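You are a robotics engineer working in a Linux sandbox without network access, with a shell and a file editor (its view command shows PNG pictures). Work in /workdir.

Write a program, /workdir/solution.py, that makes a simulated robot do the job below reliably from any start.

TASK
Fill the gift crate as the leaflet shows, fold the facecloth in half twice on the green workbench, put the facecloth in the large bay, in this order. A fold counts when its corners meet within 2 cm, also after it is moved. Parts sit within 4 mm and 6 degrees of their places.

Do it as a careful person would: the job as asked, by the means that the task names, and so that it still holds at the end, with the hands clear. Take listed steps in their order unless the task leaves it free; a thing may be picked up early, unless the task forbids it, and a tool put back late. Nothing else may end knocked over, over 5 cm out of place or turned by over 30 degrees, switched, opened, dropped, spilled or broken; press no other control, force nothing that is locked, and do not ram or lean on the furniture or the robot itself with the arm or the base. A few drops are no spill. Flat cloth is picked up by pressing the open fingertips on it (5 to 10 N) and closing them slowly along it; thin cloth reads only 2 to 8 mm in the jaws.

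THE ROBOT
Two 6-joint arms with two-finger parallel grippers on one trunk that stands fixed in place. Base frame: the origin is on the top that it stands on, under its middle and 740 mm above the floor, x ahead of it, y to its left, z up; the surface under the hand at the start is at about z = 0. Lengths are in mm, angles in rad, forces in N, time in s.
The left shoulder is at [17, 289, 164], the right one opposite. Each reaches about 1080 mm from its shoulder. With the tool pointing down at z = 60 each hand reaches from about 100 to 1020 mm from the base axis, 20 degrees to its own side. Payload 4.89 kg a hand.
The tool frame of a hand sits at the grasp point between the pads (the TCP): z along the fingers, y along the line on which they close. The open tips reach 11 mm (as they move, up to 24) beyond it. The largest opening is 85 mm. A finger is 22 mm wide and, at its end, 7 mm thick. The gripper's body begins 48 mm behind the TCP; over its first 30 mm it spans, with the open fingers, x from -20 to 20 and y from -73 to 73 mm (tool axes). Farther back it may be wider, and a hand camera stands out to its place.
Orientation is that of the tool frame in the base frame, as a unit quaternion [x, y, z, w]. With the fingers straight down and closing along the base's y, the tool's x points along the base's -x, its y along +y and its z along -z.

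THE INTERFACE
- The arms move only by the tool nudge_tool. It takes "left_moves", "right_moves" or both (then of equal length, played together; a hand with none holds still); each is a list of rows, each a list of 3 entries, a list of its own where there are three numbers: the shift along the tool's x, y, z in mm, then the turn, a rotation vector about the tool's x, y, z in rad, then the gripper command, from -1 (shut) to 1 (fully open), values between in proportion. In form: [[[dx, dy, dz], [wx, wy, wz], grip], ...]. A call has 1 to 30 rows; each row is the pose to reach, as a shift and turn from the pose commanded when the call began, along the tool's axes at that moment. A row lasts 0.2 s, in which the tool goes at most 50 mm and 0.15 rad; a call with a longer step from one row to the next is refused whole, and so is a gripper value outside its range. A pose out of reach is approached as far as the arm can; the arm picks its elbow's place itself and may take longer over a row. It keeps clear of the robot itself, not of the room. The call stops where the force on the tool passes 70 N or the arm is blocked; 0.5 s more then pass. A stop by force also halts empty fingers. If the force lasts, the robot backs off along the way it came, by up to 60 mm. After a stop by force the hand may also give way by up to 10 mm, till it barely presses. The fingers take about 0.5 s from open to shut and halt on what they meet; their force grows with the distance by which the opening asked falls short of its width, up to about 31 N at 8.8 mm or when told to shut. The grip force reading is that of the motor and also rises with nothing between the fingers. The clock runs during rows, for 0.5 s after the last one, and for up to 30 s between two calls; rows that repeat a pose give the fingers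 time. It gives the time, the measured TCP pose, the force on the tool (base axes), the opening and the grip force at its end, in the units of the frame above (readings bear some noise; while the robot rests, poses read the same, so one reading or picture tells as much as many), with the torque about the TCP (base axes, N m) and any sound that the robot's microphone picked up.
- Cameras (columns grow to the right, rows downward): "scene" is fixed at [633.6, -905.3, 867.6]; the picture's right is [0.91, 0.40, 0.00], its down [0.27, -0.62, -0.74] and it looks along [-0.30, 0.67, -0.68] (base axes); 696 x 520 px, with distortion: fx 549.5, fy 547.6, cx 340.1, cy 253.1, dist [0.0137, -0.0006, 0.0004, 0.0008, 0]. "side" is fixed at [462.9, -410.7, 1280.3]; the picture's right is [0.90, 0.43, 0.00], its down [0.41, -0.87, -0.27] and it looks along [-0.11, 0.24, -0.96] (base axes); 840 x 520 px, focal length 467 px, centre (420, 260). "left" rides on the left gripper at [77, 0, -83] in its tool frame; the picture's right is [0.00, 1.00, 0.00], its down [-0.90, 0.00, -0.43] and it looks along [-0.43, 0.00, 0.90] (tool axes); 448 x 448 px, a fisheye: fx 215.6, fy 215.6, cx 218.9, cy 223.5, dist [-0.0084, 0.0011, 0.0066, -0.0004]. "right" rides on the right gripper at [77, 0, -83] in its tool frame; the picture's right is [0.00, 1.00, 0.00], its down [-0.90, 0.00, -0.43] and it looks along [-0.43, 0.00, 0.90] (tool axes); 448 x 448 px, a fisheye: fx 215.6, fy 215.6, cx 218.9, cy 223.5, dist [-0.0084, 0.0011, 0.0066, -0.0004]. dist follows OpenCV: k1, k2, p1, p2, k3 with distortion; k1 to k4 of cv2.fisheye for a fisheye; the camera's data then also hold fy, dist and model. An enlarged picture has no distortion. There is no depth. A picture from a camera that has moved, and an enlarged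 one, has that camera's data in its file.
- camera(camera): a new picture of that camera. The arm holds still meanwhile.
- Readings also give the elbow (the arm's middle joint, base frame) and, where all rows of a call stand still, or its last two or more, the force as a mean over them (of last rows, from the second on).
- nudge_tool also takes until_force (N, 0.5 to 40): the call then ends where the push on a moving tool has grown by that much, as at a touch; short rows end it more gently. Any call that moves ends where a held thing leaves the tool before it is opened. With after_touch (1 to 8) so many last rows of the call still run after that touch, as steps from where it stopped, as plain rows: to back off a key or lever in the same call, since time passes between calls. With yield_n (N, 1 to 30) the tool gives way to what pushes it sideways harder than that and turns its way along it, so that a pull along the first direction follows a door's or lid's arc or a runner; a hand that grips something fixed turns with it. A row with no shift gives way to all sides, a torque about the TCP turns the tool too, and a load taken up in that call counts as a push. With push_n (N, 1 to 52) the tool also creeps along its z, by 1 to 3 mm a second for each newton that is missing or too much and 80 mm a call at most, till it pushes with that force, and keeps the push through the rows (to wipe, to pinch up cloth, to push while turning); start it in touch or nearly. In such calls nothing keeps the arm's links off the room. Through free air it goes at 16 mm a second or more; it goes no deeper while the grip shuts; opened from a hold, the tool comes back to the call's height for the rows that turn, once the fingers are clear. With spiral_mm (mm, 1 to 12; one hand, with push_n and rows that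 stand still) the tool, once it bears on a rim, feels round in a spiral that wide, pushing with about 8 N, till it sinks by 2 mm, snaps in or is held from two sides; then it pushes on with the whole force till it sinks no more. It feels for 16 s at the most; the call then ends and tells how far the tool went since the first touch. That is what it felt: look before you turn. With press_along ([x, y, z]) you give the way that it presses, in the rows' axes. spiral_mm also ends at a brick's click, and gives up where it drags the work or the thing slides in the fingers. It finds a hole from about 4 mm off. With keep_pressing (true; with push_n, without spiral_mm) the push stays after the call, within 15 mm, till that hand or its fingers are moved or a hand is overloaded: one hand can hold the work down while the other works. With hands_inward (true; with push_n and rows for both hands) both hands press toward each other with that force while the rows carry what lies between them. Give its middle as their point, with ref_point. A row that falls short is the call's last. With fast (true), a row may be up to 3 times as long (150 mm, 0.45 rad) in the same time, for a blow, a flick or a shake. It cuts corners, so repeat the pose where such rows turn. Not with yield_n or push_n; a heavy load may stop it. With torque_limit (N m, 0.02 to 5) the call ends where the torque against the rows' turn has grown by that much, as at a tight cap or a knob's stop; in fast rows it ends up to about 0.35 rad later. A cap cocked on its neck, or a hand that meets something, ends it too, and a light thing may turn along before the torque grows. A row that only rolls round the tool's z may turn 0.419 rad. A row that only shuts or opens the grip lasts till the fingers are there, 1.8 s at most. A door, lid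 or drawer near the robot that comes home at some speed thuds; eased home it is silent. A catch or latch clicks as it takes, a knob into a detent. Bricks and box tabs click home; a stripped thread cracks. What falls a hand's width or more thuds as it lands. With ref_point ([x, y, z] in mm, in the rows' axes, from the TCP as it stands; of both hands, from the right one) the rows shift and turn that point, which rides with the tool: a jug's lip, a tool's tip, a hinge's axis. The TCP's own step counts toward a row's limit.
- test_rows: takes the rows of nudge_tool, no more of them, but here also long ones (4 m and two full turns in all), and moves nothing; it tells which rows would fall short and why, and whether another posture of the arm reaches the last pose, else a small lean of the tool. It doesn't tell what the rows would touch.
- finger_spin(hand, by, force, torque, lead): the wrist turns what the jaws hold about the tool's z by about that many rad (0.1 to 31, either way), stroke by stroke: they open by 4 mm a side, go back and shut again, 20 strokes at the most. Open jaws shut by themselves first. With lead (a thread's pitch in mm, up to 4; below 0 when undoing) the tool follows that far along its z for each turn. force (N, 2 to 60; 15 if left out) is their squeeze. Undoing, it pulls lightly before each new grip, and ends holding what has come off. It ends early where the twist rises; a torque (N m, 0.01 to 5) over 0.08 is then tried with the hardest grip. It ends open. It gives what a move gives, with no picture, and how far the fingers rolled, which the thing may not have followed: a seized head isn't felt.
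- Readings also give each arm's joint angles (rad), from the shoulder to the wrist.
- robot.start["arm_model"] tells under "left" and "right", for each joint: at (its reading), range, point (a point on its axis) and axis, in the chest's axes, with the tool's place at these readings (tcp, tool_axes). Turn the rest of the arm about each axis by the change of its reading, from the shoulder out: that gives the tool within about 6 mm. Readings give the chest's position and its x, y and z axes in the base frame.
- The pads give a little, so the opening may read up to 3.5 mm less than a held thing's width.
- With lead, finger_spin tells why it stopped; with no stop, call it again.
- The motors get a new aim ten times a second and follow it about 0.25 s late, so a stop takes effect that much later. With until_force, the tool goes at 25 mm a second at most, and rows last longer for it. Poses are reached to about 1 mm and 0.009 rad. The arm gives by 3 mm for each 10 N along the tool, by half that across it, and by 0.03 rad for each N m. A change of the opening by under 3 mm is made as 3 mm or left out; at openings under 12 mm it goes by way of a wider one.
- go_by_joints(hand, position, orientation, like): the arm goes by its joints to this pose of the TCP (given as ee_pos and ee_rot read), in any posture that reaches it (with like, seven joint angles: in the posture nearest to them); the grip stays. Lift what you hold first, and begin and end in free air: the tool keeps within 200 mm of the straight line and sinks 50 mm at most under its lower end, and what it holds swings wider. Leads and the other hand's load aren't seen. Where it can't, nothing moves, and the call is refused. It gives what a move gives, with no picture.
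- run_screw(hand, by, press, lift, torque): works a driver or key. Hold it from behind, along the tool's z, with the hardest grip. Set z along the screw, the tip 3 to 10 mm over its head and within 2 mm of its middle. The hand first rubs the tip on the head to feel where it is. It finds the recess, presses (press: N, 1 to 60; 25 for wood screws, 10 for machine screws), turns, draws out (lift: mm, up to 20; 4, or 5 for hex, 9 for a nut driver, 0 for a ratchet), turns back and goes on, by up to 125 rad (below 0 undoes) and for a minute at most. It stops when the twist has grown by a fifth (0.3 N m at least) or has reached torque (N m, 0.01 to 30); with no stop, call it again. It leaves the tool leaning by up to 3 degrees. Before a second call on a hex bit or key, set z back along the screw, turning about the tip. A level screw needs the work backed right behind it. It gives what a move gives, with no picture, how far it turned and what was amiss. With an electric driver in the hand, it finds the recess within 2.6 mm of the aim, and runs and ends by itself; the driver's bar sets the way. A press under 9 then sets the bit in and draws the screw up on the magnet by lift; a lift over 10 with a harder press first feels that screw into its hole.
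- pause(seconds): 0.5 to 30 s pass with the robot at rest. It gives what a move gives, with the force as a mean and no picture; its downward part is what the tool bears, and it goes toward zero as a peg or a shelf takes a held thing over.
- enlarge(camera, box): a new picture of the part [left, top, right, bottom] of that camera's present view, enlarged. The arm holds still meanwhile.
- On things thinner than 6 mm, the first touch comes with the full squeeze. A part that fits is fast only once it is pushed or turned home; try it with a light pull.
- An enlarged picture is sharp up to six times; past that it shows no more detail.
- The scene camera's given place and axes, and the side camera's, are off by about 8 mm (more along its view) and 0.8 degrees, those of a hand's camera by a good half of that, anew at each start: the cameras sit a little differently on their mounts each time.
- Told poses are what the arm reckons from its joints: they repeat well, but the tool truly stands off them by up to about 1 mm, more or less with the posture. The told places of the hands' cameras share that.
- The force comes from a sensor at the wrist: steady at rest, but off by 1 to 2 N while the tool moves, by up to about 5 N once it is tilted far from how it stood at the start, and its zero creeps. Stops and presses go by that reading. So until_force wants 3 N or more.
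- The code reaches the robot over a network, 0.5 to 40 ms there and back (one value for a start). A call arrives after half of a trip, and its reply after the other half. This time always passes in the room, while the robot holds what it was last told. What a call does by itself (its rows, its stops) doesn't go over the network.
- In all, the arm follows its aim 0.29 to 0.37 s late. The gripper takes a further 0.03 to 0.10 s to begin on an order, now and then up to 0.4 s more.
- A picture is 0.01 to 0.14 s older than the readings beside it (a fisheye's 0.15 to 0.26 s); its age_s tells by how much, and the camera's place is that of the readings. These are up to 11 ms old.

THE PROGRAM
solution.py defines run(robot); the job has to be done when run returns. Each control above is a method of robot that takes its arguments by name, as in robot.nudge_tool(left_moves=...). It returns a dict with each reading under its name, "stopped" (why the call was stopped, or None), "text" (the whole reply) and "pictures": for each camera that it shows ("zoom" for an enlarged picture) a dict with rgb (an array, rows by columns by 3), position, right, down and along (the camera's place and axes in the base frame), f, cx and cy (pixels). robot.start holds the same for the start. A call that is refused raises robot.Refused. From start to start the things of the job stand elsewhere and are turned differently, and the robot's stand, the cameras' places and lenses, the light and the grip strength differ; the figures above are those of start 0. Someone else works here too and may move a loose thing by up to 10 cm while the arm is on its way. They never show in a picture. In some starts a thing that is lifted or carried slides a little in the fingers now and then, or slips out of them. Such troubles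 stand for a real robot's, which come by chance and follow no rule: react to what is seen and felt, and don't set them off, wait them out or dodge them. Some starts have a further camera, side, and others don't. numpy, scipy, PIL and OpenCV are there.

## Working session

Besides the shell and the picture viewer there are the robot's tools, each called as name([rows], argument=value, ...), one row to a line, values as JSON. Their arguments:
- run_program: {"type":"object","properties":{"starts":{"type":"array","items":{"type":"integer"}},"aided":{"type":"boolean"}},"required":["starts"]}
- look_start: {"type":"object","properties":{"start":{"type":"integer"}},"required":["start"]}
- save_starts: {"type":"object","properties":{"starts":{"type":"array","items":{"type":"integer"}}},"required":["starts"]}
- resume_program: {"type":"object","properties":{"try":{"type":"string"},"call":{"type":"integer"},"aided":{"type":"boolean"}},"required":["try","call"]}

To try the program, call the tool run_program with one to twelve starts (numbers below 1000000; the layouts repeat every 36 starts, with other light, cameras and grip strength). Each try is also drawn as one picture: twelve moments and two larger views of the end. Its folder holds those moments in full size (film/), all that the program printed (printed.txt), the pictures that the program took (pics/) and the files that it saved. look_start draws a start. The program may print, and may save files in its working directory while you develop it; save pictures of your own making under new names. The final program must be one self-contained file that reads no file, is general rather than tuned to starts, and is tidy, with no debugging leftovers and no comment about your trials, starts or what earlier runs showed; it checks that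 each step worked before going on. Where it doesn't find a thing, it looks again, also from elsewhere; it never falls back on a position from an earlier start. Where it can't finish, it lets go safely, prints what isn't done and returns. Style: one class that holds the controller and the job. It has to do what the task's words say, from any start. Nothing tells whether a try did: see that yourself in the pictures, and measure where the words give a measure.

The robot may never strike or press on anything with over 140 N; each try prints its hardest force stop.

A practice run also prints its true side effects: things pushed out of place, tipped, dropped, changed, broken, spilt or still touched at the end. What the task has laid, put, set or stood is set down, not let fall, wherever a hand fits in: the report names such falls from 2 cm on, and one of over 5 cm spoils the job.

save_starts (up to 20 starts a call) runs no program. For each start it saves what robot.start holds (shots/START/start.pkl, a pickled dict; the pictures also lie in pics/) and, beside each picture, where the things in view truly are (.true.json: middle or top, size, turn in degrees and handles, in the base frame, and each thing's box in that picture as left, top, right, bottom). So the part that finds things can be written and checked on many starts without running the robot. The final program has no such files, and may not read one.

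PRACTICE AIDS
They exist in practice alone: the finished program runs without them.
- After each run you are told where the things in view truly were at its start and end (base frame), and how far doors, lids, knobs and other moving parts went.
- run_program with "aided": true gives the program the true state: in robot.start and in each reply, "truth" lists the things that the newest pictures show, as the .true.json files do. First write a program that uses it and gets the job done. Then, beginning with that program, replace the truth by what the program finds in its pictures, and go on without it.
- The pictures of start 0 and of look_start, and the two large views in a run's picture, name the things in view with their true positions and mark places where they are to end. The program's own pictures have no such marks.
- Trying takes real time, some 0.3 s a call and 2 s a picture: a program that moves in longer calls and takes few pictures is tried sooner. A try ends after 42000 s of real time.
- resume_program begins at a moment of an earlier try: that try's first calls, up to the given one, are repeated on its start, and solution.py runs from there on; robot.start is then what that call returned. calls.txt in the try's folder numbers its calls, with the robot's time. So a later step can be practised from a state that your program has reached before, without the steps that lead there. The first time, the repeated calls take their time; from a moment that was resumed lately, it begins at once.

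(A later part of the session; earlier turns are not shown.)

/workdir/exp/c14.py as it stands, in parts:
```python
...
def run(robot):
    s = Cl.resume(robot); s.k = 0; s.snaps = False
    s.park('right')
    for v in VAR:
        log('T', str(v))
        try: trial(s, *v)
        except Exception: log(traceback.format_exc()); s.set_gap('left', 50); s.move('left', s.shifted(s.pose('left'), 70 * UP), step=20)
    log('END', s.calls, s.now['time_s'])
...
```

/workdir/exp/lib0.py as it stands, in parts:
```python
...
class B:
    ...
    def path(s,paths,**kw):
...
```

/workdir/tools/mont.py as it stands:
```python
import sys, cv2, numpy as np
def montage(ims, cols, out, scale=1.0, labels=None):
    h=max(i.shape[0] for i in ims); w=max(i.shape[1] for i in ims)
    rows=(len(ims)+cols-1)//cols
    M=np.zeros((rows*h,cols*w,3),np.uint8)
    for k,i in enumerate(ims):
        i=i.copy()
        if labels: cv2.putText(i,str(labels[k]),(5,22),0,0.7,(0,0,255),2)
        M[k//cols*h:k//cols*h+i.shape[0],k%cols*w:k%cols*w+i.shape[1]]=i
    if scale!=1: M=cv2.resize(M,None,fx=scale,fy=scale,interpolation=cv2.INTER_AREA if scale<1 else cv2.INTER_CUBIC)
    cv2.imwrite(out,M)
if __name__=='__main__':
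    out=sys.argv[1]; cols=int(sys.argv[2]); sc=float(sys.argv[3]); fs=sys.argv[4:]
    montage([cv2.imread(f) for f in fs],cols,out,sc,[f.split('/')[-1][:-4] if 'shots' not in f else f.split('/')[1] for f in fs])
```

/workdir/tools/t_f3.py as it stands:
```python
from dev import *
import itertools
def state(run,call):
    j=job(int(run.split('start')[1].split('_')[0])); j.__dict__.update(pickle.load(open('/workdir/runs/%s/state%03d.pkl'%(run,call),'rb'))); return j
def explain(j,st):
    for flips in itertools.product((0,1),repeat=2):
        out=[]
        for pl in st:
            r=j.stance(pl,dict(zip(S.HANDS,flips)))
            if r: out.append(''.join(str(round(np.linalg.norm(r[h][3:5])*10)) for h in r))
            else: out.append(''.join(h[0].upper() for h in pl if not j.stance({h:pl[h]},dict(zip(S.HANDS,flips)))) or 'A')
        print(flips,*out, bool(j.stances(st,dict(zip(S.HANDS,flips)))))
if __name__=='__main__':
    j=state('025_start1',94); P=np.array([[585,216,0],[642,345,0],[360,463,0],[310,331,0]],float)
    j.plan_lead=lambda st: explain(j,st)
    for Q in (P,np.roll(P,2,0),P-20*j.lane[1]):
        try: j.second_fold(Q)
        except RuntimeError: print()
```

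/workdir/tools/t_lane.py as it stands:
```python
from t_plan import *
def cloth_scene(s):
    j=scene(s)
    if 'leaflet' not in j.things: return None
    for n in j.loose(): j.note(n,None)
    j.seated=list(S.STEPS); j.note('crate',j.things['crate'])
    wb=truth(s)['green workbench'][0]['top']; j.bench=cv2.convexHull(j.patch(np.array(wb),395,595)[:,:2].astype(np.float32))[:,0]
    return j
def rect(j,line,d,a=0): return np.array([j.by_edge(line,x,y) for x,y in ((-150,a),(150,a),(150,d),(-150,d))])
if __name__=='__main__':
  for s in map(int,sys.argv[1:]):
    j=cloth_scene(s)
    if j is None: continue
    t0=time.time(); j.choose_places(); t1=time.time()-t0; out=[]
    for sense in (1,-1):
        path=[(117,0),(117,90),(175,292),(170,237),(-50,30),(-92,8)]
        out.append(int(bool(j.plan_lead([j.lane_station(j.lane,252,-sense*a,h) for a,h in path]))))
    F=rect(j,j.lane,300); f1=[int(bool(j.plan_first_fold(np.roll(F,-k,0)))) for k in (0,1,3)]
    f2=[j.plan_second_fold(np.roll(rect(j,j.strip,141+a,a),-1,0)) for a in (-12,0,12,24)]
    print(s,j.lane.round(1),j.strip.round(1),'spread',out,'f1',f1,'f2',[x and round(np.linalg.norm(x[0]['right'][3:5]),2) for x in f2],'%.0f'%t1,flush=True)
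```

```bash
cd /workdir; grep -E '^T|SHORT|Error|limit' runs/034*/log.txt | cut -c1-330; cd tools; python3 sn.py 5 230 034_start8
```

```text
T ('x', 50.0, 23.0, 46.0, 16.0, 4.0)
T shut corner out -19 side 0 z 3 | tip out -46 side -23 z 4 gap 4.4 f 7
T up corner out -83 side 0 z 78 | tip out -86 side -23 z 108 gap 4.0 f -0
T down corner out -17 side 1 z 3 | tip out -47 side -23 z 9 gap 4.4 f 5
T open corner out 8 side -0 z 3 | tip out -46 side -24 z 3 gap 54.0 f 1
T off corner out 25 side -9 z 3 | tip out -45 side -24 z 73 gap 54.0 f 0
T ('l', 50.0, 46.0, 12.0, 16.0, 4.0)
T shut corner out 6 side -29 z 3 | tip out -13 side -46 z 4 gap 5.2 f 9
T up corner out -36 side -35 z 84 | tip out -51 side -46 z 107 gap 4.8 f -1
T down corner out 6 side -27 z 3 | tip out -12 side -46 z 6 gap 4.8 f 3
T open corner out 3 side 2 z 3 | tip out -12 side -46 z 3 gap 54.0 f 1
T off corner out 10 side 7 z 3 | tip out -11 side -46 z 73 gap 54.0 f 0
T ('x', 38.0, 23.0, 23.0, 0.0, 4.0)
T shut corner out -12 side -0 z 2 | tip out -24 side -22 z 4 gap 8.8 f 7
T up corner out -54 side -6 z 103 | tip out -63 side -23 z 107 gap 4.4 f -0
T down corner out -12 side -5 z 7 | tip out -24 side -22 z 7 gap 4.0 f 1
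T open corner out 15 side -1 z 5 | tip out -24 side -23 z 4 gap 42.4 f 1
T off corner out 17 side 1 z 3 | tip out -23 side -23 z 74 gap 42.4 f 0
T ('l', 38.0, 23.0, 12.0, 0.0, 4.0)
T shut corner out -2 side -15 z 2 | tip out -12 side -23 z 5 gap 7.5 f 7
T up corner out -39 side -15 z 102 | tip out -52 side -23 z 107 gap 7.2 f -0
T down corner out 1 side -12 z 5 | tip out -12 side -23 z 7 gap 7.2 f 3
T open corner out 3 side -3 z 3 | tip out -11 side -23 z 5 gap 42.0 f 2
T off corner out 12 side -1 z 3 | tip out -11 side -23 z 75 gap 42.0 f -0
T ('x', 50.0, 23.0, 33.0, 8.0, 4.0)
T shut corner out -20 side 1 z 2 | tip out -34 side -22 z 5 gap 4.8 f 8
T up corner out -63 side 1 z 94 | tip out -73 side -23 z 107 gap 4.8 f -0
T down corner out -20 side 1 z 2 | tip out -33 side -23 z 8 gap 4.8 f 2
T open corner out -17 side 20 z 3 | tip out -33 side -23 z 2 gap 54.0 f 1
T off corner out -7 side 22 z 3 | tip out -33 side -24 z 72 gap 54.0 f -0
T ('x', 76.0, 23.0, 46.0, 0.0, 4.0)
T shut corner out -36 side 2 z 2 | tip out -48 side -23 z 4 gap 8.5 f 7
T up corner out -77 side 2 z 98 | tip out -85 side -23 z 107 gap 8.5 f -0
T down corner out -35 side 2 z 2 | tip out -46 side -23 z 5 gap 8.5 f 2
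T open corner out -6 side 7 z 3 | tip out -46 side -23 z -0 gap 80.9 f 0
T off corner out -6 side 7 z 3 | tip out -46 side -24 z 70 gap 80.9 f -0Traceback (most recent call last):
  File "/workdir/tools/sn.py", line 21, in <module>
    montage(rows,n,'/workdir/view/a.png')
    ~~~~~~~^^^^^^^^^^^^^^^^^^^^^^^^^^^^^^
  File "/workdir/tools/mont.py", line 3, in montage
    h=max(i.shape[0] for i in ims); w=max(i.shape[1] for i in ims)
ValueError: max() iterable argument is empty
```

View /workdir/view/a.png

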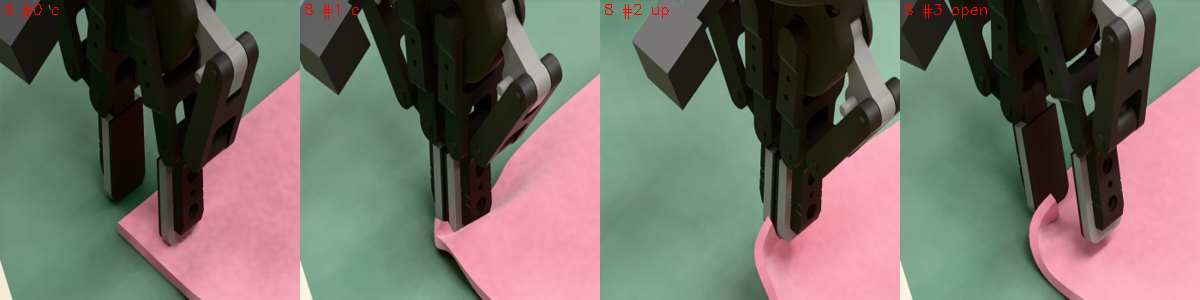

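```bash
cd /workdir; cat > tools/sj.py <<'E'
# sj.py ncols size run[:a:b] ...  montage of raw snap*.jpg
import sys,glob,cv2,os
sys.path.insert(0,'/workdir/tools')
from mont import montage
n=int(sys.argv[1]); size=int(sys.argv[2]); ims=[]
for a in sys.argv[3:]:
    r,*rng=a.split(':'); F=sorted(glob.glob('/workdir/runs/%s/snap*'%r))
    if len(rng)==1: F=[F[int(i)] for i in rng[0].split(',') if int(i)<len(F)]
    elif rng: F=F[int(rng[0]):int(rng[1])]
    for f in F:
        im=cv2.resize(cv2.imread(f),(size,size),interpolation=cv2.INTER_AREA); cv2.putText(im,r.split('start')[1]+' '+os.path.basename(f)[4:-4],(3,14),0,.5,(0,255,255),1); ims.append(im)
montage(ims,n,'/workdir/view/a.png')
E
python3 tools/sj.py 5 220 034_start8
```

```text
(no output)
```

View /workdir/view/a.png

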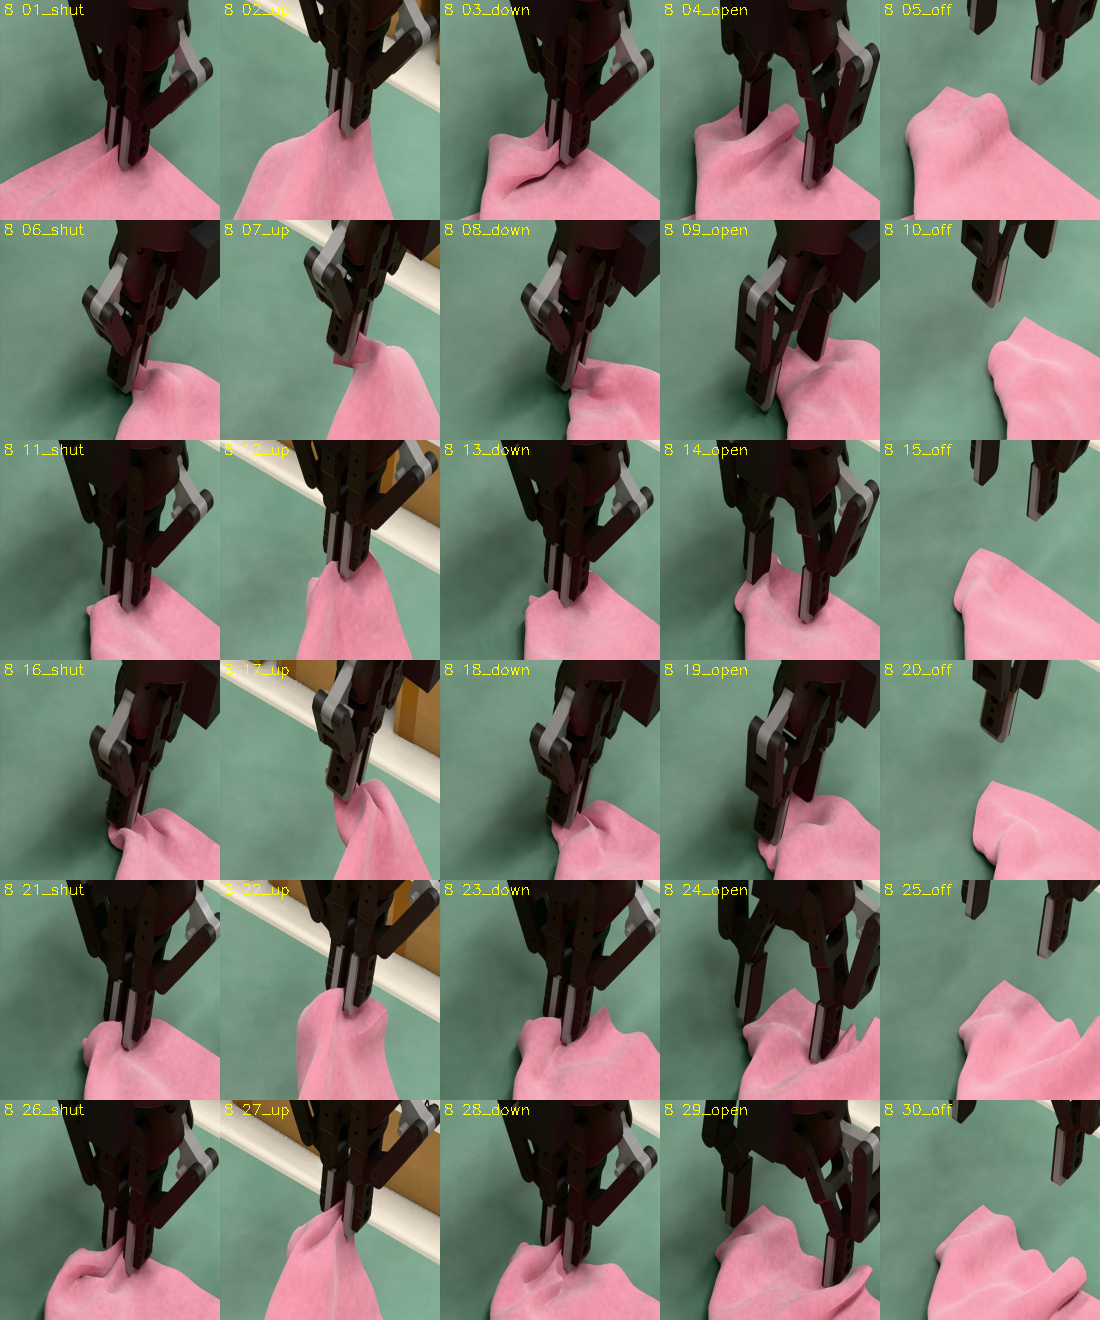

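```bash
cd /workdir
grep -h -A1 "^REPORT" runs/031_start{2,8,12}/log.txt | cut -c1-200 | grep -v '^--'; python3 tools/sum.py 031; cat tools/lanes.sh; cat tools/t_f6.py
```

```text
REPORT scoop [[544.35, 106.46, 0.0], [649.86, 379.9, 0.0]] [[543.35, 107.09, 0.0], [650.23, 382.9, 0.0]]
CLOTH report v19 call 83 t 213.3 [[543,107,3],[651,384,3],[380,486,7],[349,225,5]] 0.96 20.0
REPORT scoop [[344.44, 482.95, 0.0], [291.48, 192.55, 0.0]] [[343.69, 482.07, 0.0], [296.23, 188.3, 0.0]]
CLOTH report v19 call 83 t 212.2 [[572,138,3],[613,423,3],[344,483,3],[293,188,3]] 0.97 22.0
REPORT scoop [[337.58, 484.84, 0.0], [271.88, 196.58, 0.0]] [[336.46, 483.97, 0.0], [275.51, 194.2, 0.0]]
CLOTH report v21 call 87 t 216.6 [[563,141,3],[612,423,4],[337,485,3],[275,193,3]] 0.98 16.0
REPORT hem [[296.2, 312.3, 0.0], [543.8, 142.91, 0.0]] [[310.7, 305.3, 0.0], [552.8, 142.53, 0.0]]
CLOTH report v23 call 99 t 243.9 [[555,141,3],[311,306,3],[363,392,77],[599,226,90]] 0.57 101.0
REPORT scoop [[550.29, 141.9, 0.0], [637.66, 257.86, 0.0]] [[551.79, 140.4, 0.0], [639.16, 263.36, 0.0]]
CLOTH report v26 call 112 t 272.3 [[554,141,3],[310,306,3],[325,326,9],[554,154,12]] 0.53 26.0
REPORT scoop [[507.1, 348.13, 0.0], [393.48, 429.84, 0.0]] [None, [399.48, 428.46, 0.0]]
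CLOTH report v29 call 131 t 304.9 [[311,313,21],[317,305,3],[328,321,9],[308,330,9]] 0.28 37.0
0: 0.28 !PRINT the arms were stopped: it cannot get there 0.31 0.76 0.82 0.88 !RuntimeError: not flat t256.4
1: 0.3 0.78 0.9 0.88 0.91 !RuntimeError: not flat t293.7
2: 0.27 0.77 0.84 0.93 !RuntimeError: the arms were stopped: stopped in row 10 (right hand): t t228.9
3: 0.28 0.75 0.88 0.88 0.89 !RuntimeError: not flat t302.4
8: 0.29 0.78 0.77 0.94 !RuntimeError: the arms were stopped: stopped in row 3 (right hand): th t227.4
9: 0.31 0.88 0.89 0.89 0.88 !RuntimeError: not flat t276.1
11: 0.28 0.76 0.89 0.91 0.89 !RuntimeError: not flat t285.6
12: 0.28 !PRINT the arms were stopped: it cannot get there 0.31 0.72 0.95 
   strip near(-1,-24) far(7,-10) [290 145 298 147] | packet (0,-19) (21,-15) (9,-3) MAX 26 [144 146 148 139] | bay (15,-20) (34,-17) (18,-12) MAX 38 [161 143 139 137] t338.1
#!/bin/bash
cd /workdir/tools; export OMP_NUM_THREADS=1 OPENBLAS_NUM_THREADS=1
python3 ${1:-t_lane.py} $(seq 0 17) > /tmp/a.txt 2>&1 & python3 ${1:-t_lane.py} $(seq 18 35) > /tmp/b.txt 2>&1; wait; cat /tmp/a.txt /tmp/b.txt | sed 's/  */ /g; s/np.float64//g; s/[(),]//g'
from t_lane import *
from t_f3 import explain
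def why(j,hand,pl):
    out=[]
    place,along,tilt=pl
    for flip in (0,1):
      best=(-1e9,)
      for lean in j.leans(hand,place,along):
        p=j.pinch_pose(hand,place,along,lean+tilt,flip); c=j.clearance(hand,p,50)
        if c>best[0]: best=(c,p,lean)
      c,p,lean=best
      out.append('%d:%s'%(c,[n if isinstance(n,str) else n[0] for n in j.obstacles if j.clearance(hand,p,50,(n,))>c+0.5]))
    return out
for s in map(int,sys.argv[2:]):
    j=cloth_scene(s); j.choose_places(); print(s,j.strip,j.things['crate']['place'],j.things['leaflet']['place'])
    def ex(st):
        explain(j,st)
        for i,pl in enumerate(st):
            for h in pl:
                if not all(j.stance({h:pl[h]},{h:f}) for f in (0,1)): print('  ',i,h,why(j,h,pl[h]))
    j.plan_lead=ex
    if sys.argv[1]=='1': j.plan_first_fold(np.roll(rect(j,j.lane,300),-1,0))
    else: j.plan_second_fold(np.roll(rect(j,j.strip,141),-1,0))
```

```bash
cd /workdir; cat exp/c12.py; grep -E '^T|limit' runs/032*/log.txt | cut -c1-200; cat tools/t_lane.py
```

```text
def side(s, tag, p, half=60):
    v = s.look('right', p[None], half); s.k += 1
    cv2.imwrite('snap%02d_%s.jpg' % (s.k, tag), v['rgb'][:, :, ::-1]); s.cl('snap ' + tag); log('   ', s.pose('left'), s.now['left_force'], s.opening('left'))

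def run(robot):
    s = Cl.resume(robot); s.k = 0; al = s.lane[2]; ac = s.lane[1]
    try:
        for gap, reach, tilt, push, tilt2 in VAR:
            s.park('right')
            Q = s.towards(s.quad(s.see_cloth(130, 15)), al); e = s.edge(Q); w = np.linalg.norm(Q[1] - Q[0]) / 2
            st = s.plan_lead([s.station({'left': -w + 35}, e, reach, z, tilt) for z in (0.0, 70.0)])
            pin = s.by_edge(e, -w + 35, reach, 22.0); fw = s.heading(e[2] + np.pi / 2)
            low, high = [x['left'] for x in st]; sg = np.sign(s.axes(low)[:, 1] @ fw)
            def pose(g, t, z):
                p = s.at(pin, z, low[5], s.lean_to(fw, t)); A = s.axes(p)
                return s.shifted(p, -A @ [0, sg * g / 2, s.tip_reach(g)])
            s.travel('left', pose(gap, tilt, 90), gap=gap)
            tgt = pin - 15 * fw - 20 * ac
            s.look_from('right', [tgt - r * ac + z * UP for r, z in ((230, 130), (260, 170), (280, 230))], tgt[None], 60)
            s.go('left', pose(gap, tilt, 45)); s.move('left', pose(gap, tilt, 0), step=4.0, until_force=4.0)
            s.call('nudge_tool', left_moves=[s.row('left')] * 4, push_n=push); side(s, 'pin', tgt)
            p = s.pose('left'); z = (p[:3] + s.axes(p) @ [0, sg * gap / 2, s.tip_reach(gap)])[2]; log('pin z', z)
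            for a, b in ((0, 0.35), (0.35, 0.65), (0.65, 1.0)):
                place, axes = s.tool('left'); rows = []; P0 = pose(gap * (1 - a), tilt + a * (tilt2 - tilt), z); A0 = s.axes(P0)
                for u in np.linspace(a, b, 5)[1:]:
                    s.gap['left'] = gap * (1 - u); g = max(gap * (1 - u), 20); q = pose(g, tilt + u * (tilt2 - tilt), z)
                    rows.append(s.row('left', A0.T @ (q[:3] - P0[:3]), Rotation.from_matrix(A0.T @ s.axes(q)).as_rotvec()))
                s.call('nudge_tool', left_moves=rows + rows[-1:], push_n=push); side(s, 'c', tgt)
            p = s.pose('left'); s.go('left', s.shifted(p, 55 * UP + 12 * fw), step=12); side(s, 'up', tgt + 25 * UP)
            s.go('left', s.shifted(p, 4 * UP), step=12); s.set_gap('left', 60, rows=3); s.go('left', s.shifted(p, 80 * UP - 15 * fw), step=16); side(s, 'off', tgt)
    except Exception: log(traceback.format_exc())
    log('END', s.calls, s.now['time_s'])
VAR = [(75.0, 58.0, 0.28, 20.0, 0.28), (66.0, 52.0, 0.33, 20.0, -0.3), (85.0, 72.0, 0.25, 20.0, 0.25)]
from t_plan import *
def cloth_scene(s):
    j=scene(s)
    if 'leaflet' not in j.things: return None
    for n in j.loose(): j.note(n,None)
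    j.seated=list(S.STEPS); j.note('crate',j.things['crate'])
    wb=truth(s)['green workbench'][0]['top']; j.bench=cv2.convexHull(j.patch(np.array(wb),395,595)[:,:2].astype(np.float32))[:,0]
    return j
def rect(j,line,d,a=0): return np.array([j.by_edge(line,x,y) for x,y in ((-150,a),(150,a),(150,d),(-150,d))])
if __name__=='__main__':
  for s in map(int,sys.argv[1:]):
    j=cloth_scene(s)
    if j is None: continue
    t0=time.time(); j.choose_places(); t1=time.time()-t0; out=[]
    for sense in (1,-1):
        path=[(117,0),(117,90),(175,292),(170,237),(-50,30),(-92,8)]
        out.append(int(bool(j.plan_lead([j.lane_station(j.lane,252,-sense*a,h) for a,h in path]))))
    F=rect(j,j.lane,300); f1=[int(bool(j.plan_first_fold(np.roll(F,-k,0)))) for k in (0,1,3)]
    f2=[j.plan_second_fold(np.roll(rect(j,j.strip,141+a,a),-1,0)) for a in (-12,0,12,24)]
    print(s,j.lane.round(1),j.strip.round(1),'spread',out,'f1',f1,'f2',[x and round(np.linalg.norm(x[0]['right'][3:5]),2) for x in f2],'%.0f'%t1,flush=True)
```

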